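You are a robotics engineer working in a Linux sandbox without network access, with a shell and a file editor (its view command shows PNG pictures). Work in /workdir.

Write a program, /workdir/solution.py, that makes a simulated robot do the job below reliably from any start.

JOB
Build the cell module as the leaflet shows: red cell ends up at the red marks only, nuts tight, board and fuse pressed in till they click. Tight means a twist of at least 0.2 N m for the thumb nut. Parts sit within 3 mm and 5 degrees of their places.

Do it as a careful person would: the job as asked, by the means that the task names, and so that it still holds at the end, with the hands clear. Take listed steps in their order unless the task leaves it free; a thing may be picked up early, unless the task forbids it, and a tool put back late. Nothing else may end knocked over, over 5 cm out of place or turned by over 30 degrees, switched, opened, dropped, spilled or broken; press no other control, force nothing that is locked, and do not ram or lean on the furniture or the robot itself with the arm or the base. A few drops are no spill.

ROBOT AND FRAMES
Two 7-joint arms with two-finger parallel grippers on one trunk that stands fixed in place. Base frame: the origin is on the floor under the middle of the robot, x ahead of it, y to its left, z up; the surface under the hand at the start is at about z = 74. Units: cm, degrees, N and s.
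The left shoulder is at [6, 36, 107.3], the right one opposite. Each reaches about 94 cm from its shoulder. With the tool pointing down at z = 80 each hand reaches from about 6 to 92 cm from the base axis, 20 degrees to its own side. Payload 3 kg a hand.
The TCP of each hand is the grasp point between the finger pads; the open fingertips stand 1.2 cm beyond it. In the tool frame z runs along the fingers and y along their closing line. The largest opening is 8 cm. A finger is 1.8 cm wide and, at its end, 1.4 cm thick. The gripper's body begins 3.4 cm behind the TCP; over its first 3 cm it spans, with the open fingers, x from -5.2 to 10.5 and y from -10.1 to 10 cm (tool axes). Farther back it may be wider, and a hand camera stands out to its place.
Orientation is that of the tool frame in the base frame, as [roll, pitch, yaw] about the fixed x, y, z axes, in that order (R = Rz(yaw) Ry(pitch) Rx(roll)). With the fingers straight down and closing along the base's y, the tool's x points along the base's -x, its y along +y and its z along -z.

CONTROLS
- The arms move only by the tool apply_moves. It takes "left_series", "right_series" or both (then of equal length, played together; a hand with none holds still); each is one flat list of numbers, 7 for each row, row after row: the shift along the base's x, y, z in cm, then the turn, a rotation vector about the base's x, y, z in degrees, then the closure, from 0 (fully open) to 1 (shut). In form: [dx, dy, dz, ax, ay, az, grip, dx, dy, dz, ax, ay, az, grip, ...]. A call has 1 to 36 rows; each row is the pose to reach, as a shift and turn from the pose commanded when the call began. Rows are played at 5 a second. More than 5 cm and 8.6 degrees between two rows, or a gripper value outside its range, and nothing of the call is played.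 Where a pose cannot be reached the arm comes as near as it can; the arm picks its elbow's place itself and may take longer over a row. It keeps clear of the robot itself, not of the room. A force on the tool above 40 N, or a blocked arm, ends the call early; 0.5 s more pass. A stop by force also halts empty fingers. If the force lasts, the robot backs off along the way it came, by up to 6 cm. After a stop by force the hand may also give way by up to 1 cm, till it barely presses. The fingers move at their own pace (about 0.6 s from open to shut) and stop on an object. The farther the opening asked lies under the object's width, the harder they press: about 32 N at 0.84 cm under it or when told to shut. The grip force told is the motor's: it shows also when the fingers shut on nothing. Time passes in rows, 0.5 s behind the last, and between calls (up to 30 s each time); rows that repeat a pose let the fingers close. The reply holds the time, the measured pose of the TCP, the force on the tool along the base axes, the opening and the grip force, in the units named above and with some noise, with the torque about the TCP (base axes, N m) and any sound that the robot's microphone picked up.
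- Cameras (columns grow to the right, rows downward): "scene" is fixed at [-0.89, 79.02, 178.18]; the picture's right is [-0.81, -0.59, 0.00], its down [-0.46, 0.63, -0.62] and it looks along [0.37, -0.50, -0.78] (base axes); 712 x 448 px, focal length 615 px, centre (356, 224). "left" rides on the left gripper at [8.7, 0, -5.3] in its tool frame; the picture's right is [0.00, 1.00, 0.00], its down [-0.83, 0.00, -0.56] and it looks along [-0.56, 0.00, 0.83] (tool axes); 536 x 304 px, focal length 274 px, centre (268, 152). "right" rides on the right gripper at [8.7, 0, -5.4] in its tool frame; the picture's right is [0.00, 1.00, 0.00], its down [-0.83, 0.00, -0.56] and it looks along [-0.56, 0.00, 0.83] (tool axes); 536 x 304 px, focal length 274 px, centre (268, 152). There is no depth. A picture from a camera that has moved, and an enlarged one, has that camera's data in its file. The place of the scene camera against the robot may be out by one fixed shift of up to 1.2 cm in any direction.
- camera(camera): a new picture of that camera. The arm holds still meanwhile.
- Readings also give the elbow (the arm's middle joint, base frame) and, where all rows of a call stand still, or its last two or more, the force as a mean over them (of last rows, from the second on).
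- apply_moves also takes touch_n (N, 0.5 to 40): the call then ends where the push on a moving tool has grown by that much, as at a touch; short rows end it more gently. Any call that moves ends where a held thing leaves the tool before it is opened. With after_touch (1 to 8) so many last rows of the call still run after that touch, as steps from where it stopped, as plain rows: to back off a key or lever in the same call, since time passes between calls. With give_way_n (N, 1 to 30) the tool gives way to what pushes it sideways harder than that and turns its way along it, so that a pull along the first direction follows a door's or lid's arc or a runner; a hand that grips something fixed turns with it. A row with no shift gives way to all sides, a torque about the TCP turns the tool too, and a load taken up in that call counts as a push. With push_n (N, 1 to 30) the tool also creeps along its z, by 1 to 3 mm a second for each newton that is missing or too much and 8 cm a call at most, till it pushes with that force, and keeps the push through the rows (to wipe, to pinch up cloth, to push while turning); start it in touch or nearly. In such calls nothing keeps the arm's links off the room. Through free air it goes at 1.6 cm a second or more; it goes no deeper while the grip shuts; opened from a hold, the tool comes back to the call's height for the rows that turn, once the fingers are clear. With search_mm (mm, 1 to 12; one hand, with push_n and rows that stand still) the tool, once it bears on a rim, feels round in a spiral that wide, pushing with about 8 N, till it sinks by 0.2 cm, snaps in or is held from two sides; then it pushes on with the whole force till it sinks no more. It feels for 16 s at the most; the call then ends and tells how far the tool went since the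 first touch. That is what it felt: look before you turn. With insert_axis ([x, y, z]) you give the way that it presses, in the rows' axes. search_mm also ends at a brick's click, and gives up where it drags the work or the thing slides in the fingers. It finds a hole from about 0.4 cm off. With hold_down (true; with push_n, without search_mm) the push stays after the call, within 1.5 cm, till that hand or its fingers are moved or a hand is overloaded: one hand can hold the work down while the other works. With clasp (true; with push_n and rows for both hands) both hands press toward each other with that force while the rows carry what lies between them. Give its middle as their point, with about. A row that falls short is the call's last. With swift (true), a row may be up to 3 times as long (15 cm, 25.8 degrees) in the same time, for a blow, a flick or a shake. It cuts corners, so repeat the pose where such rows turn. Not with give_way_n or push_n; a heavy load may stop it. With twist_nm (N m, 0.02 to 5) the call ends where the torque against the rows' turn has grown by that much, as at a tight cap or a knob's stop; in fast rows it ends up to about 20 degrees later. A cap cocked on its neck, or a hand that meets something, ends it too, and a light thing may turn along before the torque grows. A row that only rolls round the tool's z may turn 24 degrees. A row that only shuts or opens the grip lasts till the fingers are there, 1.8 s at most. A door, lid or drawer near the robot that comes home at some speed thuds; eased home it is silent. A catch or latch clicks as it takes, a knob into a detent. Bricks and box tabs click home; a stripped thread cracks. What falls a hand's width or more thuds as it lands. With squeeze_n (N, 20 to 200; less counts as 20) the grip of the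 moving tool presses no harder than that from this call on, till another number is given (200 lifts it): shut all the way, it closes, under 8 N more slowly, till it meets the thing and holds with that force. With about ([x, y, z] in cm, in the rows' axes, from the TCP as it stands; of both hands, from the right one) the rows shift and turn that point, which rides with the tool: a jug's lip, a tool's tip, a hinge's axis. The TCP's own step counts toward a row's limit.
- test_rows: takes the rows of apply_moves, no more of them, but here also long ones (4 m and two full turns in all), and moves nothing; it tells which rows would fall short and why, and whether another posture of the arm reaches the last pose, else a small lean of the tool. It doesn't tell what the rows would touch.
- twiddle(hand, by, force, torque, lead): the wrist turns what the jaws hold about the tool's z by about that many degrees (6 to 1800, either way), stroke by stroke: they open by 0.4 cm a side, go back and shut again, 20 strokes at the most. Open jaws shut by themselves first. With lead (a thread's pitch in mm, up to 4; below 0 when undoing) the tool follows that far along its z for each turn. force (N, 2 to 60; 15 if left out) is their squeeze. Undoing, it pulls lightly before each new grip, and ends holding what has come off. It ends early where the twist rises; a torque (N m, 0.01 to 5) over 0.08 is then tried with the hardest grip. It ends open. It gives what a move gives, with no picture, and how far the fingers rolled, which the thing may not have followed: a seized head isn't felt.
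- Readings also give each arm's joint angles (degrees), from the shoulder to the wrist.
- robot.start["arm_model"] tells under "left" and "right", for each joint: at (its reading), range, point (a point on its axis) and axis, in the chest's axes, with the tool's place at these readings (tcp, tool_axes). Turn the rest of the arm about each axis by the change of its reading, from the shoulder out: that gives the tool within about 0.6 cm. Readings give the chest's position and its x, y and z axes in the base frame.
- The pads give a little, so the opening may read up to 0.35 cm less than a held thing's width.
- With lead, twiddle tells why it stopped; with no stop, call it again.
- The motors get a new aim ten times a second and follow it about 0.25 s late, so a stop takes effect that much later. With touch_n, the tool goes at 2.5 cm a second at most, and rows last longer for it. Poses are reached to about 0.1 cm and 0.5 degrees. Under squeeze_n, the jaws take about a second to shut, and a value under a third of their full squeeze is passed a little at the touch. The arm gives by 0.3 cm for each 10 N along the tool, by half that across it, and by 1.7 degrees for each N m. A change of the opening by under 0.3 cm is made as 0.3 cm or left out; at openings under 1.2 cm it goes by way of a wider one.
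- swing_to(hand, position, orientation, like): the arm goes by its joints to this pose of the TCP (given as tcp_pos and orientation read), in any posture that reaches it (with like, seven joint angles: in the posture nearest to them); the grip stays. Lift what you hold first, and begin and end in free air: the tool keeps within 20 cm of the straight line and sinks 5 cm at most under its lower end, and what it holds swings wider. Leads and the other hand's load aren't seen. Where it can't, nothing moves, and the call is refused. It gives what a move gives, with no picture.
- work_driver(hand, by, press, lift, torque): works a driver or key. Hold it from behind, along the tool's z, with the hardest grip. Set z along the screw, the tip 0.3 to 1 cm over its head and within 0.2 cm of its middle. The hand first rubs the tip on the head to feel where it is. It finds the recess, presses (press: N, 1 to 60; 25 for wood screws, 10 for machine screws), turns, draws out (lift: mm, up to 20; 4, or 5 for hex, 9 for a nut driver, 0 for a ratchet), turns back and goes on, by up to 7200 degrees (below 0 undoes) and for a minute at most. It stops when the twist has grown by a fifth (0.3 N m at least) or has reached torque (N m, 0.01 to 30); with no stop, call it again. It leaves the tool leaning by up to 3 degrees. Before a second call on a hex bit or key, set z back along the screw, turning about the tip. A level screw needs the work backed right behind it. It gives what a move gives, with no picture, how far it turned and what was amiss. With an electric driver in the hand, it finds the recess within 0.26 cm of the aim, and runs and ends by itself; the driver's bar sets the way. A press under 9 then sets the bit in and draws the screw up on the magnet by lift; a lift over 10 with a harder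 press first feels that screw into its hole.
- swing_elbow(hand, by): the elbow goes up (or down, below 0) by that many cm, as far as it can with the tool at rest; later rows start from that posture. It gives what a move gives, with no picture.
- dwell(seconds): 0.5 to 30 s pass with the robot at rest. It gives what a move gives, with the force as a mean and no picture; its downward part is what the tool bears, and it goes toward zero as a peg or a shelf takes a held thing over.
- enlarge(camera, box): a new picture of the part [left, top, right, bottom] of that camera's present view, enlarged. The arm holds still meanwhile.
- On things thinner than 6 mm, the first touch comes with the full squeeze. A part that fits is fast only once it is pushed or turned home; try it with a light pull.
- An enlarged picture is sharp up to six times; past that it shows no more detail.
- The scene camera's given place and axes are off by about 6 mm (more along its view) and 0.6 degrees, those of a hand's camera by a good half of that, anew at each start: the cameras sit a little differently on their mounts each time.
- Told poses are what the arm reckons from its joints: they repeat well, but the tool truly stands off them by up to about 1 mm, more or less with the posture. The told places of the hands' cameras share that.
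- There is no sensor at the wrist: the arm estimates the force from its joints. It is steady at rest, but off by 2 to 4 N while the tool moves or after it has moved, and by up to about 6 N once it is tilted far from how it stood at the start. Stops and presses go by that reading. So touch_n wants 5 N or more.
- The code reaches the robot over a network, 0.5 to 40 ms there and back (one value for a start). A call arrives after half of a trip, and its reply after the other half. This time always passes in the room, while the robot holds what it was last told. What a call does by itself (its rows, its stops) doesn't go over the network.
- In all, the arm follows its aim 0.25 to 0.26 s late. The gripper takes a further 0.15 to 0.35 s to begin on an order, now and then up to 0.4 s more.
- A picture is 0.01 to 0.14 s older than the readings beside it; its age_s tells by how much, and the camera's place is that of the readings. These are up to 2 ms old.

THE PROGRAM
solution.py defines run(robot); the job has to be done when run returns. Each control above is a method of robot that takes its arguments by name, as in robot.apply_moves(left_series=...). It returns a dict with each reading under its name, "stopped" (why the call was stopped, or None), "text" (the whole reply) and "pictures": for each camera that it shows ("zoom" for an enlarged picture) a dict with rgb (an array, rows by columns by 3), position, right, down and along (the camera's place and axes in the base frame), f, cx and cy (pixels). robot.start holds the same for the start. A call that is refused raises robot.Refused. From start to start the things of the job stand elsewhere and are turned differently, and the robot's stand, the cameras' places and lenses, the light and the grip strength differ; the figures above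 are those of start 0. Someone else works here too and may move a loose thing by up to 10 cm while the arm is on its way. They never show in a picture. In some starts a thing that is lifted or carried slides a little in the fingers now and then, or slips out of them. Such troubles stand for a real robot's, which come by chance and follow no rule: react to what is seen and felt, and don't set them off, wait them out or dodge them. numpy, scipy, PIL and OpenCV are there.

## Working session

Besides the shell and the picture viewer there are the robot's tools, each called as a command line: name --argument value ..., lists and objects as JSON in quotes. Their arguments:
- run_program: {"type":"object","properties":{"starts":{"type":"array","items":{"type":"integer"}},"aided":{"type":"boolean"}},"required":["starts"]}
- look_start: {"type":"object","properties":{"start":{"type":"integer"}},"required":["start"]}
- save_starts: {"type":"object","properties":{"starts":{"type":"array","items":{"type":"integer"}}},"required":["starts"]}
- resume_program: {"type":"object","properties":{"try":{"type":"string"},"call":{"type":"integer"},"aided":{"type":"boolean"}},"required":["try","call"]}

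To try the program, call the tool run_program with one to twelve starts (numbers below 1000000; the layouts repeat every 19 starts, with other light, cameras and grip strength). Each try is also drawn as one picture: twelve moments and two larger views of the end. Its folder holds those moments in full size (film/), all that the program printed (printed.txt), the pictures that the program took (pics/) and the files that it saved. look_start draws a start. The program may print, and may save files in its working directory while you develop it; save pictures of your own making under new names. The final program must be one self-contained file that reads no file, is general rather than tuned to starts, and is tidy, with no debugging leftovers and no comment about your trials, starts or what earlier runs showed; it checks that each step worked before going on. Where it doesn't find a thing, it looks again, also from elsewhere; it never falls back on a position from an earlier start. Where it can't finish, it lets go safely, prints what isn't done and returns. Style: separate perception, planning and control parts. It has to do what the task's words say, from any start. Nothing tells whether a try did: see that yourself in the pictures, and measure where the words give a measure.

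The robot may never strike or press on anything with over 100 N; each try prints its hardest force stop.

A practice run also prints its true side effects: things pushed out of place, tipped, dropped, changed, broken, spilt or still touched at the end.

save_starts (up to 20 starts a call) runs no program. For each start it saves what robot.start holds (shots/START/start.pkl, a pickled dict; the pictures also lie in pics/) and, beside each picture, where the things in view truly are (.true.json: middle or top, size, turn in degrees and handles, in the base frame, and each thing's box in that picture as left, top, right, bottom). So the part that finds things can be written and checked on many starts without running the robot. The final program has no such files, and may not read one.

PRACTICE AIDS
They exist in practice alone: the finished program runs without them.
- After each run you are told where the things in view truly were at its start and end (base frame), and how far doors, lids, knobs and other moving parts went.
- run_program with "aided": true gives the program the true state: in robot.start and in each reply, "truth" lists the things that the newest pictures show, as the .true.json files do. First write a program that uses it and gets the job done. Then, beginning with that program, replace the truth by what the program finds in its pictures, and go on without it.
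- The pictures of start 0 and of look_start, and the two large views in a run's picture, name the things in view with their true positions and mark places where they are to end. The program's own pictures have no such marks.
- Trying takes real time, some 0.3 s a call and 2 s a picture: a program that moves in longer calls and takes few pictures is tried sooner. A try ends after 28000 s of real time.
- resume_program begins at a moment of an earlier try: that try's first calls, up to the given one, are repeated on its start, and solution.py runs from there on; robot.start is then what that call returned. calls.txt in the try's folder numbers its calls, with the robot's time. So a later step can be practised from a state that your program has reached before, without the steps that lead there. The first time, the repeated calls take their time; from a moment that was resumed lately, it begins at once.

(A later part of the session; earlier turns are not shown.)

```bash
cd /workdir && cat src/60_arm.py && cat src/70_job.py
```

```text
# ======================================================================================
# Control
# ======================================================================================

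TOUCH = 6.0  # the push at which a careful move stops


class Arm:
    """One arm with its gripper and camera."""

    def __init__(self, robot, side, scene):
        self.robot, self.side, self.scene = robot, side, scene
        self.reach = Reach(robot.start["arm_model"][side], np.array(robot.start["chest position"]))
        self.mount, self.parked = Mount(), False
        self.asked, self.load, self.grip, self.hold, self.clicked = 8.0, None, None, None, False
        self.read(robot.start)
        plain = robot.start["pictures"][side]
        self.focal, self.view_size = plain["f"], np.array(plain["rgb"].shape[1::-1])

    def read(self, reply):
        self.opening, self.joints = reply[f"{self.side}_grip_width"], reply[f"{self.side}_joint angles"]
        self.upward_force, self.squeeze = reply[f"{self.side}_wrist_force"][2], reply[f"{self.side}_finger_force"]
        self.clicked |= any(sound in (reply.get("heard") or "") for sound in ("snap", "click"))
        self.reply, self.pose = reply, shift(*reply[f"{self.side}_tcp_pos"])
        self.pose[:3, :3] = Rotation.from_euler("xyz", reply[f"{self.side}_orientation"], degrees=True).as_matrix()
        if self.load:
            self.load.pose = self.pose @ self.hold

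    def ask(self, control, **arguments):
        try:
            return getattr(self.robot, control)(**arguments)
        except self.robot.Refused as refusal:
            raise Lost(f"a way that the robot takes ({refusal})") from None

    def call(self, control, **arguments):
        """Uses a control that moves, and gives the reason for which it stopped early, if any."""
        reply = self.ask(control, **arguments)
        self.read(reply)
        if self.load and "left the tool" in (reply["stopped"] or ""):
            self.read(self.ask("dwell", seconds=1.0))
        if self.load and self.opening < 0.3:
            name, self.load = self.load.kind.name, None
            raise Lost(f"the {name}, which slipped out of the fingers")
        return reply["stopped"]

    def series(self, poses):
        """The poses as rows; a turn that goes on past 180 degrees keeps its sense."""
        numbers, last = [], np.zeros(3)
        for pose in poses:
            spin = rotation_between(self.pose, pose)
            last = min((spin, spin - 360 * unit(spin)), key=lambda one: length(one - last))
            numbers += [*(pose[:3, 3] - self.pose[:3, 3]), *last, 1 - self.asked / 8]
        return {f"{self.side}_series": [float(number) for number in numbers]}

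    def play(self, poses, **options):
        """Moves through the poses, in as many calls as it takes, until something stops it."""
        poses = list(poses)
        while poses:
            count = 1
            while count < min(36, len(poses)) and length(rotation_between(self.pose, poses[count])) < 170:
                count += 1
            stopped = self.call("apply_moves", **self.series(poses[:count]), **options)
            if stopped:
                return stopped
            poses = poses[count:]
        return None

    def can_follow(self, corners):
        for coarseness in (1.0, 1.5, 2.5, 5.0):
            poses = [pose for start, end in zip([self.pose, *corners], corners)
                     for pose in self.reach.line(start, end, 5.0 * coarseness, 15.0 * coarseness)]
            if len(poses) <= 36:
                break
        return "fall short" not in self.ask("test_rows", **self.series(poses[:36]))["text"]

    def rows(self, corners):
        """Poses that lead from here through the corners, slowing down at each. What could roll away is carried slowly."""
        step = 1.3 if self.load and not self.load.kind.symmetry else 4.0
        lines = [self.reach.line(start, end, step, 8.0, eased=True) for start, end in zip([self.pose, *corners], corners)
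                 if length(offset_from(start, end)) > 0.02]
        return sum(lines, []) + corners[-1:]

    def follow(self, corners):
        """Moves through free air from corner to corner."""
        self.parked = False
        stopped = self.play(self.rows(corners))
        if stopped or length(self.pose[:3, 3] - corners[-1][:3, 3]) > 1.0:
            print("   short", self.pose[:3, 3], corners[-1][:3, 3], self.joints, self.reply["text"][:200])  #D
            raise Lost(f"the way of the {self.side} arm, which was held up")

    def carried(self):
        return Load(self.load.shape, self.hold) if self.load else None

    def way_to(self, goal, opening, then=()):
        """A clear route to the goal that the arm can follow, and go on from to further poses; or None."""
        options = routes(self.scene, self.reach, self.pose, goal, max(opening, self.opening), self.carried())
        return next((route for route in itertools.islice(options, 3) if self.can_follow([*route, *then])), None)

    def travel(self, goal, opening=None, route=None):
        """Goes up, across and down to the goal, and sets the empty fingers on the way across."""
        route = route or self.way_to(goal, opening or self.opening)
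        if not route and not self.parked:
            self.park()
            route = self.way_to(goal, opening or self.opening)
        if not route:
            raise Lost(f"a way for the {self.side} arm")
        if opening is not None and not self.load:
            if route[0][2, 3] - self.pose[2, 3] > 2.0 and lowest(hand_at(self.pose, self.opening)) < TRAVEL_Z - 2.0:
                self.follow(route[:1])
            self.asked = opening
        self.follow(route)

    def withdraw(self):
        """Goes straight up to the height for travel, as far as it can."""
        self.play(self.rows([above(self.pose, self.opening, self.carried())]))

    def swing(self, joints):
        pose = self.reach.tool_at(joints)
        self.call("swing_to", hand=self.side, position=pose[:3, 3].tolist(), like=joints.tolist(),
                  orientation=Rotation.from_matrix(pose[:3, :3]).as_euler("xyz", degrees=True).tolist())

    def is_twisted(self):
        """Whether the elbow or the forearm has wandered so far round that a joint may run out of range."""
        return abs(self.joints[2]) > (90 if self.load else 60) or abs(self.joints[4]) > 75

    def park(self):
        """Takes the hand up and aside. There a twisted upper arm is stood upright and turned back about itself."""
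        goal = self.reach.tool_at(UPRIGHT)
        lifted = raised(self.pose, max(0.0, goal[2, 3] - self.pose[2, 3]))
        route = next(routes(self.scene, self.reach, self.pose, goal, self.opening, self.carried()), [lifted, goal])
        if self.can_follow(route):
            self.follow(route)
        else:
            self.untangle(goal)
        if abs(self.joints[2]) > 20:
            print("   unwind", self.side, self.joints)  #D
            twist = np.clip(self.joints[0] - UPRIGHT[0], -145, 145) * np.array([1, 0, -1, 0, 0, 0, 0])
            self.swing(UPRIGHT + twist)
            for part in np.linspace(1.0, 0.0, int(abs(twist[0]) / 30) + 2)[1:-1]:
                self.swing(RESTING + part * twist)
        self.swing(RESTING)
        self.parked = True

    def untangle(self, goal):
        """Gets the hand up and toward the goal, however it has to turn for that, so that the joints can be swung."""
        for spot in (np.append(self.pose[:2, 3], goal[2, 3]), goal[:3, 3]):
            for _ in range(20):
                way = spot - self.pose[:3, 3]
                if length(way) > 3.0:
                    self.play(self.rows([shift(*way * min(1.0, 10.0 / length(way))) @ self.pose]))
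                    print("   untangle", self.pose[:3, 3], self.joints)  #D

    def creep(self, goal, step, touch=TOUCH):
        """Goes straight to the goal in short steps. Tells whether it met something on the way."""
        return bool(self.play(self.reach.line(self.pose, goal, step, 1.0), touch_n=touch))

    def descend(self, goal):
        """Goes over the goal and down to it, and stops at anything that is unexpectedly there."""
        over = raised(goal, max(0.0, self.pose[2, 3] - goal[2, 3]))
        if length(offset_from(self.pose, over) / [1, 1, 1, 5, 5, 5]) > 0.15:
            self.follow([over])
        if self.play(self.reach.line(self.pose, goal, 0.5, 2.0), touch_n=TOUCH + 3):
            raise Lost(f"what the {self.side} hand met on its way down")

    def push(self, forces, **options):
        """Pushes straight down with one force after the other, until something clicks; then eases off."""
        idle = self.upward_force
        for force in forces:
            if not self.clicked:
                self.play([self.pose] * 8, push_n=force, insert_axis=[0.0, 0.0, -1.0], **options)
                print("   push", force, self.clicked, self.pose[:3, 3], self.reply[self.side + "_wrist_force"], self.reply["text"].split("time_s")[0][:300].strip())  #D
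        self.ease_off(idle)

    def ease_off(self, idle):
        """Lifts the hand until the force on it is about what it was while idle."""
        for _ in range(6):
            if self.upward_force - idle > 2.0:
                self.play([raised(self.pose, 0.03 * (self.upward_force - idle))] * 2)

    def screw(self, angle):
        """Turns the nut between the fingers on, lightly, and the open hand back again."""
        start, wrist, stopped = self.pose, self.joints[6], None
        while angle > 20 and not stopped:
            stopped = self.call("twiddle", hand=self.side, by=min(angle, 720), lead=10 * THREAD_PITCH)
            print("   screw", angle, self.reply["fingers rolled"], self.reply["strokes"], self.pose[:3, 3], self.joints[6])  #D
            angle -= max(self.reply["fingers rolled"], 100)
        self.asked = self.opening
        about = self.reach.sense * (wrist - self.joints[6])
        back = about + wrap(yaw_of(inverse(self.pose) @ start) - about)
        self.play([self.pose @ turn(z=roll) for roll in np.linspace(0, back, int(abs(back) / 8) + 2)])

    def wring(self, middle, angle, **options):
        """One stroke on a nut with the hardest grip. Gives the grip's force, and whether the twist ended the stroke."""
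        self.follow([middle @ turn(z=-angle / 2)])
        opening, idle = self.asked, self.upward_force
        self.set_opening(0.0)
        gripped, force = self.opening > NUT_RADIUS, self.squeeze
        stopped = gripped and self.play([self.pose @ turn(z=roll) for roll in np.arange(4.0, angle + 1, 4.0)], **options)
        print("   wring", angle, options, force, self.opening, bool(stopped), self.reply[self.side + "_wrist_force"], self.pose[2, 3] - middle[2, 3])  #D
        if "push_n" in options:
            self.ease_off(idle)
        self.set_opening(opening)
        if not gripped:
            raise Lost("the nut")
        return force, bool(stopped)

    def set_opening(self, opening):
        self.asked = opening
        self.play([self.pose])

    def window(self, points, margin):
        """The part of the camera's view that holds the points, with a margin in cm round them."""
        size, seen = self.view_size, apply(inverse(self.pose @ CAMERA @ self.mount.pose), points)
        seen[:, 2] = np.maximum(seen[:, 2], 1.0)
        pixels = size / 2 + self.focal * seen[:, :2] / seen[:, 2:]
        border = margin * self.focal / seen[:, 2].mean()
        low, high = np.clip(pixels.min(0) - border, 0, size), np.clip(pixels.max(0) + border, 0, size)
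        half = size / 2 * max(1 / 6, *((high - low) / size))
        middle = np.clip((low + high) / 2, half, size - half)
        return [float(edge) for edge in (*(middle - half), *(middle + half))]

    def look(self, points=None, margin=0.6):
        """A picture from the hand camera; of the given points alone, if there are any."""
        if points is None:
            data = self.ask("camera", camera=self.side)["pictures"][self.side]
        else:
            data = self.ask("enlarge", camera=self.side, box=self.window(points, margin))["pictures"]["zoom"]
        data = {**data, "position": self.pose[:3, 3] + (told_pose(data) @ inverse(CAMERA))[:3, :3] @ CAMERA[:3, 3]}
        riders = [Body(finger_shape(round(self.opening, 1)), self.pose)]
        if self.load:
            riders.append(Thing(self.load.kind, self.load.pose))
        return Picture(data, self.mount, riders)


# ======================================================================================
# The job
# ======================================================================================

MOST_SETBACKS = 8
NUDGES = (0.0, -4.0, 2.0)  # how far ahead the views of the table are shifted when it is searched again
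RUN_DOWN = 1980  # the turn that takes a nut most of the way down its stud
NUT_OPENING = WIDTHS[NUT] + 1.0
TIGHT = 0.2  # N m
MOST_STROKES, STRONG_GRIP = 36, 29.0
CLICK_FORCES = (18.0, 24.0, 30.0)
PADS = Shape(pad_prisms(), spacing=0.08)


class Job:
    def __init__(self, robot):
        self.scene = Scene()
        self.arms = [Arm(robot, side, self.scene) for side in ("left", "right")]
        self.seats, self.failed, self.just_seen, self.just_surveyed = [], [], [], False

    def use(self, arm):
        """Gets the other arm out of the way, and this one into a good posture."""
        for one in self.arms:
            if not one.parked and (one is not arm or one.is_twisted()):
                one.park()
        return arm

    def planner(self):
        return Planner(self.scene, self.arms, self.failed)

    # Looking

    def visits(self, arm, poses):
        """Takes the arm to each of the poses in turn, but for those that it cannot go to."""
        for pose in poses:
            clear = clearance(self.scene, hand_at(pose, 8.0), most=1.0) >= 1.0 and arm.reach.strain(pose) < np.inf
            route = clear and self.use(arm).way_to(pose, arm.opening if arm.load else 8.0)
            if route:
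                arm.travel(pose, 8.0, route)
                yield True

    def view_from(self, arm, poses, points=None, most=None):
        return [arm.look(points) for _ in itertools.islice(self.visits(arm, poses), most)]

    def check_surroundings(self, arm):
        """Makes sure that nothing stands under the hand that has come there since the table was last searched."""
        strange = 0.0 if self.just_surveyed else self.scene.strange_area(arm.look())
        print("  strange %.1f" % strange, end="")  #D
        if strange > 2.0:
            raise Lost("a thing that was moved")

    def overview(self, nudge):
        """Pictures of the whole table from above."""
        (near, right), (_, left) = self.scene.low, self.scene.high
        pictures = []
        for arm, end in zip(self.arms, (left, right)):
            middle = (left + right) / 2
            spots = [(12, 0.2, 24), (12, 0.62, 24), (25, 0.62, 16)]
            poses = [view_pose(np.array([near + x + nudge + 47 * np.tan(np.radians(34 - lean)), middle + part * (end - middle), TABLE_Z]),
< truncated lines 297-436 >
...y_down(arm)
        raise Lost(f"a way to take the {seat.kind.name}")

    def still_holds(self, move):
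        """Looks closely at the thing of a move, and tells whether the move suits what is seen."""
        thing, before = move.thing, move.thing.pose
        if move.arm.load or thing in self.just_seen:
            return True
        self.find_again(move.arm, thing, move.pick)
        return (isinstance(move, Move) and length(rotation_between(before, thing.pose)) < 20 and move.grip.suits(thing)
                and clearance(self.scene, hand_at(move.grip.on(thing.pose), move.opening()), thing) > 0)

    def shove(self, move):
        """Pushes a thing along gently."""
        arm = move.arm
        arm.travel(above(move.pick, move.fingers), move.fingers)
        arm.descend(raised(move.pick, 3.0))
        if not arm.creep(move.pick, 0.35):
            arm.creep(move.place, 0.35, TOUCH + 2)
            arm.follow([shift(*0.4 * unit(move.pick[:3, 3] - move.place[:3, 3])) @ arm.pose])
        print("  shoved", move.fingers, move.pick[:3, 3], move.place[:3, 3], arm.pose[:3, 3])  #D
        raise Lost(f"the {move.thing.kind.name}, which had to be pushed free")

    def take(self, move):
        arm, thing, grip = move.arm, move.thing, move.grip
        pick = grip.on(thing.pose)
        hand = hand_at(pick, grip.opening())
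        arm.travel(above(pick, grip.opening()), grip.opening())
        arm.descend(raised(pick, outline(thing)[:, 2].max() + 0.5 - lowest(hand)))
        if arm.creep(pick, 0.35) and arm.pose[2, 3] - pick[2, 3] > 0.25:
            raise Lost(f"the room round the {thing.kind.name}")
        arm.set_opening(0.0)
        print("  gripped", arm.side, arm.opening, np.round(grip[0], 1), grip[1], np.round(np.array(grip[2:], float), 1), (arm.pose[:3, 3] - pick[:3, 3]))  #D
        if not grip.is_met_by(arm.opening):
            arm.set_opening(grip.opening())
            raise Lost(f"the {thing.kind.name}")
        arm.load, arm.grip, arm.hold = thing, grip, held_pose(thing, grip, arm.pose)
        self.scene.loose.remove(thing)
        arm.follow([raised(arm.pose, 1.5)])

    def let_go(self, arm):
        """Opens the fingers as far as there is room, and lifts the hand."""
        arm.load = None
        wider = [min(8.0, arm.grip.width + more) for more in (2.0, 1.0)]
        arm.set_opening(next((opening for opening in wider if clearance(self.scene, hand_at(arm.pose, opening)) > 0.3
                              and lowest(hand_at(arm.pose, opening)) > TABLE_Z + 0.05), arm.grip.width + RELEASE))
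        arm.follow([raised(arm.pose, 1.5), above(arm.pose, arm.opening)])

    def hover(self, arm, place):
        """Takes the load over its place, or a little beside that if it stands out better there."""
        pose = above(place, arm.opening, arm.carried())
        if not any(self.visits(arm, before_plain_ground(self.scene, pose, arm.carried()))):
            arm.travel(pose)

    def put_down(self, arm, goal, near):
        """Sets the load down on a free spot of the table."""
        def place(height=0.0):
            return off_table(raised(tool_for(arm.load.kind, goal, arm.hold, near), height), arm.grip.width)

        self.hover(arm, place())
        seen = self.check_hold(arm)
        if seen:
            self.check_surroundings(arm)
        arm.descend(place(1.0 if seen else 4.0))
        arm.creep(place(-0.1), 0.12)
        print("  put down", bool(arm.reply["stopped"]), arm.pose[2, 3] - place()[2, 3])  #D
        thing = arm.load
        self.let_go(arm)
        thing.pose, thing.astray = goal, not seen
        self.scene.loose.append(thing)

    def hand_over(self, giver, place, pick):
        """Holds the load out, and has the other hand take it from its other side."""
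        taker, thing = pick.arm, giver.load
        giver.travel(place)
        self.check_hold(giver)
        pose = thing.pose @ inverse(pick.hold)
        taker.travel(pose @ shift(z=-10.0), pick.grip.width + HANDING_ROOM)
        if not taker.creep(pose, 0.4):
            taker.set_opening(0.0)
        print("  taken over", taker.opening, pick.grip.width, taker.reply["left_wrist_force"], taker.reply["right_wrist_force"])  #D
        leaving = giver if pick.grip.is_met_by(taker.opening) else taker
        if leaving is giver:
            giver.load, thing.astray = None, True
            taker.load, taker.grip, taker.hold = thing, pick.grip, pick.hold
        leaving.set_opening(leaving.opening + HANDING_ROOM)
        leaving.follow([leaving.pose @ shift(z=-10.0)])
        leaving.park()
        if leaving is taker:
            raise Lost(f"the {thing.kind.name} in the other hand")
        taker.travel(above(tool_pose(taker.pose[:3, 3], -taker.reach.roll(tool_pose(taker.pose[:3, 3]))), taker.opening, taker.carried()))

    def line_up(self, arm, seat, near):
        """Brings the load just over its seat, by close looks at both. Gives the hand's pose with the load home."""
        def place():
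            return tool_for(seat.kind, seat.pose(self.scene), arm.hold, near)

        holder = seat.holder(self.scene)
        if seat.kind is CELL:
            self.hover(arm, place())
            self.check_place(holder, [arm.look(outline(holder))])
        else:
            over = raised(above(place(), arm.opening, arm.carried()), 3.0)
            across = holder.pose[:3, 1] * (12.0 if seat.support is BASE else 6.0)
            poses = [shift(*part * across) @ over for part in (-1, 1, -0.5, 0.5)] + [over, raised(over, -3.0)]
            self.check_place(holder, self.view_from(arm, poses, outline(holder), most=2))
            self.hover(arm, place())
        if not self.check_hold(arm):
            raise Lost(f"the {seat.kind.name} in the fingers")
        if clearance(self.scene, hand_at(place(), arm.opening)) < -0.1:
            raise Lost(f"the room for the fingers, in which the {seat.kind.name} has slid")
        arm.descend(raised(place(), seat.entry + 0.6))
        if seat.kind is CELL:
            spot = seat.pose(self.scene)[:3, 3]
            self.check_place(holder, [arm.look(spot + list(itertools.product((-5, 5), (-5, 5), (-3,))))])
        arm.follow([raised(place(), seat.entry + 0.3)])
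        return place()

    def lower_in(self, arm, seat, home):
        """Lowers the load into its seat, and feels for the way in if it bears on a rim."""
        def height():
            return arm.pose[2, 3] - home[2, 3] - seat.catch

        arm.clicked = False
        if not arm.creep(raised(home, seat.entry - 0.3), 0.1):
            arm.creep(raised(home, -0.2), 0.15)
        print("  seat", bool(arm.reply["stopped"]), "%.2f" % (arm.pose[2, 3] - home[2, 3]), arm.reply[arm.side + "_wrist_force"], arm.pose[:2, 3] - home[:2, 3])  #D
        if height() > 0.4:
            arm.push([10.0], search_mm=3.0)
            print("  felt", "%.2f" % (arm.pose[2, 3] - home[2, 3]), arm.reply[arm.side + "_wrist_force"], arm.pose[:2, 3] - home[:2, 3])  #D
        if not arm.clicked and (abs(height()) > 0.4 or length(arm.pose[:2, 3] - home[:2, 3]) > 0.55):
            raise Lost(f"the seat of the {seat.name}")

    def run_down(self, arm, seat):
        """Takes a fresh, centred grip on the nut that rests on its stud, and turns it most of the way down."""
        arm.load = None
        arm.set_opening(NUT_OPENING)
        resting = raised(seat.pose(self.scene), seat.catch)
        arm.follow([tool_pose(apply(resting, NUT_GRIP), swing_and_yaw(arm.pose)[1])])
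        arm.screw(RUN_DOWN)

    def deliver(self, move):
        arm, thing, seat = move.arm, move.thing, move.seat
        if isinstance(move.goal, Pick):
            return self.hand_over(arm, move.place, move.goal)
        if not seat:
            return self.put_down(arm, move.goal, move.place)
        self.lower_in(arm, seat, self.line_up(arm, seat, move.place))
        if seat.kind is NUT:
            self.run_down(arm, seat)
        elif seat.catch:
            arm.push(CLICK_FORCES)
            thing.fast = arm.clicked
        self.let_go(arm)
        if seat is IN_STAND:
            thing.pose = seat.pose(self.scene)
            self.scene.loose.append(thing)
            return
        self.scene.mount(thing, seat)
        if not thing.fast:
            self.confirm(thing, [arm.look(outline(thing))] if seat.kind is CELL else self.side_views(arm))

    def advance(self, seat, start_over):
        """Makes one move toward filling the seat."""
        move = self.first_feasible(seat, start_over)
        self.failed.append(move)
        if self.still_holds(move):
            self.use(move.arm)
            if isinstance(move, Shove):
                self.shove(move)
            if not move.arm.load:
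                self.take(move)
            self.deliver(move)
            self.just_seen, self.just_surveyed = [], False
        self.failed.pop()

    # Making things fast

    def reach_for(self, thing, opening):
        """Brings a hand to a mounted part, with room for its wrist to turn either way. Gives the arm."""
        picks = self.planner().picks(thing, fastening_grips(thing))
        for _, arm, grip, pose, _ in sorted(picks, key=lambda pick: pick.cost + abs(pick.arm.reach.roll(pick.pose)) / 60)[:6]:
            if self.use(arm).way_to(above(pose, 8.0), 8.0, then=[pose]):
                self.check_place(self.scene.mounted_of(BAR)[0], self.side_views(arm))
                arm.travel(above(grip.on(thing.pose), opening), opening)
                arm.descend(grip.on(thing.pose))
                return arm
        raise Lost(f"a way to the {thing.seat.name}")

    def tighten(self, nut):
        """Turns a nut on until it withstands the twist that counts as tight, and then gives it some more.
        A weak grip slips soon after that twist; then the bar is pressed down, so that the nut turns further."""
        nut.pose = raised(nut.pose, nut.seat.pose(self.scene)[2, 3] - nut.position[2])
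        self.scene.note_places()
        arm = self.reach_for(nut, NUT_OPENING)
        middle, firm = arm.pose, 0
        for _ in range(MOST_STROKES):
            force, resisted = arm.wring(middle, 80, twist_nm=0.9 * TIGHT)
            firm += resisted
            if firm == 2:
                if force < STRONG_GRIP:
                    arm.wring(middle, 80, push_n=15.0)
                for _ in range(2):
                    arm.wring(middle, 40, twist_nm=2 * TIGHT)
                return arm.withdraw()
        raise Lost(f"the {nut.seat.name}, which does not get tight")

    def press(self, thing):
        """Presses a part that has not clicked yet home with the shut fingers."""
        arm = self.reach_for(thing, 0.0)
        arm.clicked = False
        arm.creep(raised(arm.pose, -1.0), 0.15)
        arm.push(CLICK_FORCES)
        arm.withdraw()
        thing.fast = arm.clicked
        if not thing.fast:
            raise Lost(f"the {thing.seat.name}, which does not click")

    def fasten(self, seat):
        """Makes the parts of the seat's step fast. Each nut lifts the bar's other end, so they are tightened in turn."""
        parts = self.scene.mounted_of(seat.kind)
        if seat.kind is not NUT:
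            return self.press(*parts)
        for nut in (parts[1], parts[0], parts[1]):
            self.tighten(nut)
        for nut in parts:
            nut.fast = True

    # The whole

    def recover(self, setbacks):
        """Lifts the hands clear, lets things come to rest and looks at the whole table anew."""
        for arm in self.arms:
            arm.withdraw()
        for arm in self.arms:
            if setbacks % 3 == 0:
                arm.park()
        self.arms[0].call("dwell", seconds=2.0)
        self.survey(NUDGES[(setbacks - 1) % len(NUDGES)])
        for seat in self.scene.empty(self.seats):
            for thing in [thing for thing in self.scene.loose if thing.kind is seat.kind and seat.is_open(self.scene)]:
                if np.less(seat.errors(self.scene, thing), (0.6, 10.0)).all():
                    self.scene.loose.remove(thing)
                    self.scene.mount(thing, seat)
                    self.inspect(thing, self.side_views())
        for thing in self.scene.lying_on_top():
            self.confirm(thing, self.side_views())

    def work_left(self):
        return unfinished(self.scene, self.seats)

    def build(self):
        """Works through the seats in their order, and gives up after too many setbacks or steps without progress."""
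        setbacks, steps, in_doubt = 0, 0, False
        while (not self.seats or self.work_left()) and setbacks < MOST_SETBACKS and steps < 5 * MOST_SETBACKS:
            before, steps = self.work_left(), steps + 1
            try:
                if not self.seats:
                    self.get_to_know(NUDGES[setbacks % len(NUDGES)])
                elif in_doubt:
                    self.recover(setbacks)
                elif self.scene.empty(before[:1]):
                    self.advance(before[0], start_over=setbacks > 1)
                else:
                    self.fasten(before[0])
                in_doubt = False
            except Lost as lost:
                print(f"Looking again for {lost}.")
                setbacks, in_doubt = setbacks + 1, True
            if not in_doubt and (not before or len(self.work_left()) < len(before)):
                setbacks, steps = 0, 0

    def review(self):
        """Takes a last look at the parts on the clamp bar."""
        pictures = self.side_views()
        for thing in [thing for thing in self.scene.mounted if thing.seat.support is BAR]:
            self.inspect(thing, pictures)

    def lay_down(self, arm):
        """Gets rid of a load gently, on the first free spot of the table that the hand can get over."""
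        over = above(arm.pose, arm.opening, arm.carried())
        spots = self.planner().free_spots(arm.load, 4.0, 20)
        if not any(self.visits(arm, [shift(*(spot - arm.load.position[:2])) @ over for spot in spots])):
            raise Lost(f"a free spot for the {arm.load.kind.name}")
        arm.creep(raised(arm.pose, TABLE_Z - lowest(arm.load)), 0.3)
        self.let_go(arm)

    def leave(self):
        """Empties the hands and takes them clear of everything."""
        for step, arm in itertools.product((self.lay_down, Arm.withdraw, Arm.park), self.arms):
            try:
                if arm.load or step != self.lay_down:
                    step(arm)
            except Lost as lost:
                print(f"Could not find {lost}.")


def run(robot):
    job = Job(robot)
    try:
        job.build()
        if job.seats and not job.work_left():
            job.review()
    except Exception as error:  # whatever it is, the hands have to be emptied and taken clear
        print(f"Stopped early: {error!r}")
    job.leave()
    left = [seat.name for seat in job.work_left()] if job.seats else ["everything"]
    print(f"Not done: {', '.join(left)}." if left else "The module is built.")
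```

```bash
cd /workdir; wc -l src/*; cat dev/build.sh dev/res.sh dev/sum.sh
```

```text
    98 src/00_head.py
   134 src/10_shapes.py
   164 src/12_parts.py
   263 src/20_vision.py
   294 src/30_survey.py
   185 src/40_scene.py
   656 src/50_plan.py
   234 src/60_arm.py
   508 src/70_job.py
  2536 total
#!/bin/bash
# build.sh [harness [upto [state.pkl]]]: solution.py = src/*.py (+ dev harness); without harness the #D lines are stripped
cd /workdir
if [ -n "$1" ]; then cat src/*.py dev/h_common.py dev/$1.py > solution.py; echo "UPTO=${2:-99}" >> solution.py
  if [ -n "$3" ]; then python3 -c "import sys,zlib,base64;print('STATE=',base64.b64encode(zlib.compress(open(sys.argv[1],'rb').read())))" $3 >> solution.py; fi
else cat src/*.py | grep -v '#D$' > solution.py; fi
python3 dev/lint.py; wc -l solution.py
#!/bin/bash
# res.sh RUNDIR N [more seats] [harness]: build for resume_program
cd /workdir; f=runs/$1/state$(printf %04d $2).pkl
k=$(python3 -c "import pickle;print(len(pickle.load(open('$f','rb'))['mounted']))")
dev/build.sh ${4:-h2} $((k+${3:-1})) $f | grep -v "UNDEFINED PRE"
#!/bin/bash
# sum.sh RUN: the setbacks of each start
cd /workdir; for d in runs/$1_*; do f=$d/log.txt; [ -f $f ] || f=$d/printed.txt; awk -v d=$d '/^== [0-9]/{cur=$0} /Looking again|Could not/{c=cur; sub(/ real.*/,"",c); sub(/call/,"|",c); print d, c, "|", $0}' $f | sed 's/runs\/[0-9]*_start//; s/Looking again for//; s/  */ /g' | cut -c1-150; done | awk -F'|' '{k=$1 $3; if(k==p){n++} else {if(p!="")print q, (n>1?"x"n:""); n=1; p=k; q=$0}} END{print q, (n>1?"x"n:"")}'
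```

```bash
cd /workdir && sed -n 45,205p src/70_job.py
```

```text
        return [arm.look(points) for _ in itertools.islice(self.visits(arm, poses), most)]

    def check_surroundings(self, arm):
        """Makes sure that nothing stands under the hand that has come there since the table was last searched."""
        strange = 0.0 if self.just_surveyed else self.scene.strange_area(arm.look())
        print("  strange %.1f" % strange, end="")  #D
        if strange > 2.0:
            raise Lost("a thing that was moved")

    def overview(self, nudge):
        """Pictures of the whole table from above."""
        (near, right), (_, left) = self.scene.low, self.scene.high
        pictures = []
        for arm, end in zip(self.arms, (left, right)):
            middle = (left + right) / 2
            spots = [(12, 0.2, 24), (12, 0.62, 24), (25, 0.62, 16)]
            poses = [view_pose(np.array([near + x + nudge + 47 * np.tan(np.radians(34 - lean)), middle + part * (end - middle), TABLE_Z]),
                               47 / np.cos(np.radians(34 - lean)), 0.0, lean) for x, part, lean in spots]
            pictures += self.view_from(arm, poses)
        return pictures

    def calibrate(self, arm):
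        """Finds how the hand camera truly sits, from its own fingers and from the base while the wrist turns over it."""
        base, pictures, gauges = self.scene.base, [], []
        inward = unit((arm.reach.shoulder - base.position) * [1, 1, 0])
        spots = [base.position + 17.0 * UP + back * inward for back in range(0, 25, 4)]
        spot = next((spot for spot in spots if arm.reach.strain(tool_pose(spot)) < 1.0), spots[-1])
        easy = -arm.reach.roll(tool_pose(spot))
        for spin in (-100, 0, 100):
            for picture in self.view_from(arm, [tool_pose(spot, easy + spin)], outline(base)):
                pictures.append(picture)
                gauges.append((arm.look(), Body(PADS, arm.pose)))
                gauges[-1][0].riders.clear()
        share = self.scene.fit_mount(arm.mount, pictures, gauges)
        print("calibrated", arm.side, len(pictures), "%.2f" % share, np.array([agreement([p], [b]) for p, b in gauges]), offset_from(np.eye(4), arm.mount.pose), base.position, np.array([yaw_of(base.pose), tilt_of(base.pose)]))  #D
        if len(pictures) < 2 or share < 0.65:
            raise Lost("the base")

    def get_to_know(self, nudge):
        """Finds the table, and on it the base, calibrates the hand cameras and finds everything else."""
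        first = []
        for arm in self.arms:
            arm.parked = True
        for arm in self.arms:
            arm.travel(view_pose(np.array([52.0, 0.7 * arm.reach.shoulder[1], TABLE_Z]), 54.0, 0.0, 22.0), 8.0)
            first.append(arm.look())
        self.scene.set_table(*Finder(first).find_table())
        pictures = self.overview(nudge)
        self.scene.read_frame(pictures)
        for arm in self.arms[::-1]:
            self.calibrate(arm)
        self.scene.read(pictures)
        self.seats = assembly_order(self.scene.base, self.arms[0].reach.shoulder)

    def survey(self, nudge):
        self.scene.read(self.overview(nudge), [arm.load for arm in self.arms if arm.load])
        self.just_seen, self.just_surveyed = [], True

    def find_again(self, arm, thing, pick):
        """Takes a close look at a loose thing and its surroundings; at one that has fallen, from more sides."""
        yaw, outward = swing_and_yaw(pick)[1], heading(thing.position - arm.reach.shoulder)
        others = [view_pose(thing.position, away, yaw + spin, 8.0) for away in (22.0, 32.0) for spin in (0, 45, -45, 90, -90)]
        from_afar = [view_pose(thing.position, away, outward + spin, -15.0) for away in (24.0, 32.0) for spin in (-20, 20)]
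        all_round = [view_pose(thing.position, away, yaw + spin, lean) for away in (20.0, 30.0, 42.0)
                     for lean in (20.0, 0.0, 40.0, -20.0) for spin in sorted(range(-150, 181, 30), key=abs)]
        poses = [above(tool_pose(pick[:3, 3], yaw), 8.0), *others, *from_afar, *all_round]
        arm = next((one for one in sorted(self.arms, key=lambda one: one is not arm) if any(self.visits(one, poses))), None)
        if not arm:
            raise Lost(f"a view of the {thing.kind.name}")
        self.check_surroundings(arm)
        pictures = [arm.look(outline(thing), margin=1.0)]
        if is_lying(thing) or thing.astray:
            poses = [view_pose(thing.position, 24.0, yaw + spin, lean) for spin, lean in ((-20, -8.0), (20, 32.0))]
            pictures += self.view_from(arm, poses + from_afar[::-1] + all_round[::-7], outline(thing), most=2)
        before = thing.pose  #D
        share = fit(pictures, {thing: resting_doubt(thing, 0.4)}, self.scene.things(), reach=0.6, rounds=8)
        finder = self.scene.finder(pictures, thing)
        found = finder.best_near(thing, 1.0, 15.0) if share < 0.6 and len(pictures) > 1 else finder.best_flip(thing, 1.02)
        thing.pose = found.pose
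        keep_on_table(thing)
        print("  look", thing.kind.name, len(pictures), "share %.2f" % share, thing.position - before[:3, 3], thing.position, "%.0f" % tilt_of(thing.pose), np.array(finder.ratios))  #D
        if found is not thing and len(pictures) == 1:
            thing.astray = True
        elif max(share, agreement(pictures, [thing], self.scene.things())) > 0.35:
            self.just_seen.append(thing)
        else:
            raise Lost(f"the {thing.kind.name}")

    def check_hold(self, arm):
        """Measures how the load sits in the fingers, between which it may have slid or swung. Tells whether that worked."""
        load = arm.load
        for widely, margin, enough in ((False, 0.5, 0.55), (True, 2.0, 0.42)):
            picture = arm.look(outline(load), margin)
            picture.riders.pop()
            share = self.scene.fit_held(picture, load, arm.pose, widely)
            print("  hold %.2f" % share, (inverse(arm.pose) @ load.pose)[:3, 3] - arm.hold[:3, 3], rotation_between(arm.hold, inverse(arm.pose) @ load.pose))  #D
            if share > enough:
                arm.hold = inverse(arm.pose) @ load.pose
                return True
            load.pose = arm.pose @ arm.hold
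        return False

    def check_place(self, holder, pictures):
        """Measures where the module, the clamp bar on it or the fuse stand is."""
        scene, target, parts = self.scene, holder, [holder]
        if holder is scene.base:
            target, parts = Thing(scene.module_kind(vague=[CELL]), holder.pose), [holder, *scene.mounted]
        spreads = doubt(holder.pose, [0.2, 0.2, 0.04, 0.05, 0.05, 0.5])
        before = holder.pose  #D
        share = fit(pictures, {target: spreads}, scene.things(*parts), reach=0.4, rounds=8)
        print("  place", holder.kind.name, len(pictures), "%.2f" % share, offset_from(before, target.pose))  #D
        if share < 0.45:
            raise Lost(f"the {holder.kind.name}")
        holder.pose = target.pose
        if holder is not scene.stand:
            scene.keep_together(holder)

    def side_views(self, arm=None):
        """Two pictures of the module from its long side that faces the robot."""
        base = self.scene.base
        arm = arm or min(self.arms, key=lambda one: length(one.reach.shoulder - base.position))
        across = wrap(2 * heading(base.pose[:3, 1])) / 2
        poses = [view_pose(base.position + 6 * UP, 24.0, across + spin, 8.0) for spin in (-25, 25, 0, -50, 50)]
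        return self.view_from(arm, poses, outline(base), most=2)

    def inspect(self, thing, pictures):
        """Measures how a mounted part sits. Tells whether it is in its seat, else takes it for loose."""
        scene, spreads = self.scene, {}
        if len(pictures) > 1:
            spreads = {part: doubt(part.pose, [0.1, 0.1, 0.05, 0.3, 0.3, 0.5])
                       for part in [scene.base, *scene.mounted] if part.kind is not CELL}
        spreads[thing] = doubt(thing.pose, [0.15, 0.15, 0.1 + thing.seat.catch / 3, 1.0, 1.0, 1.0])
        fit(pictures, spreads, scene.things(), reach=0.4, rounds=8)
        share, (distance, angle) = agreement(pictures, [thing], scene.things()), thing.seat.errors(scene, thing)
        print("  inspect", len(pictures), "%.2f" % share, thing.kind.name, offset_from(thing.seat.pose(scene), thing.pose))  #D
        if share < 0.3 or distance > 0.3 or angle > 4.0:
            scene.unmount(thing)
        scene.note_places()
        return thing in scene.mounted

    def confirm(self, thing, pictures):
        if not self.inspect(thing, pictures):
            raise Lost(f"the {thing.kind.name}, which is not in its seat")

    # Moving things

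    def first_feasible(self, seat, start_over):
        """The best move toward the seat that its arm can follow, with the route to its start."""
        for moves in self.planner().choices(seat, start_over):
            for move in moves[:3] + moves[3:60:6]:
                first, *others = move.stations()
                if self.use(move.arm).way_to(first, move.opening(), then=others):
                    return move
                self.failed.append(move)
        for arm in self.arms:
            if arm.load and start_over:
                self.lay_down(arm)
        raise Lost(f"a way to take the {seat.kind.name}")

    def still_holds(self, move):
        """Looks closely at the thing of a move, and tells whether the move suits what is seen."""
```

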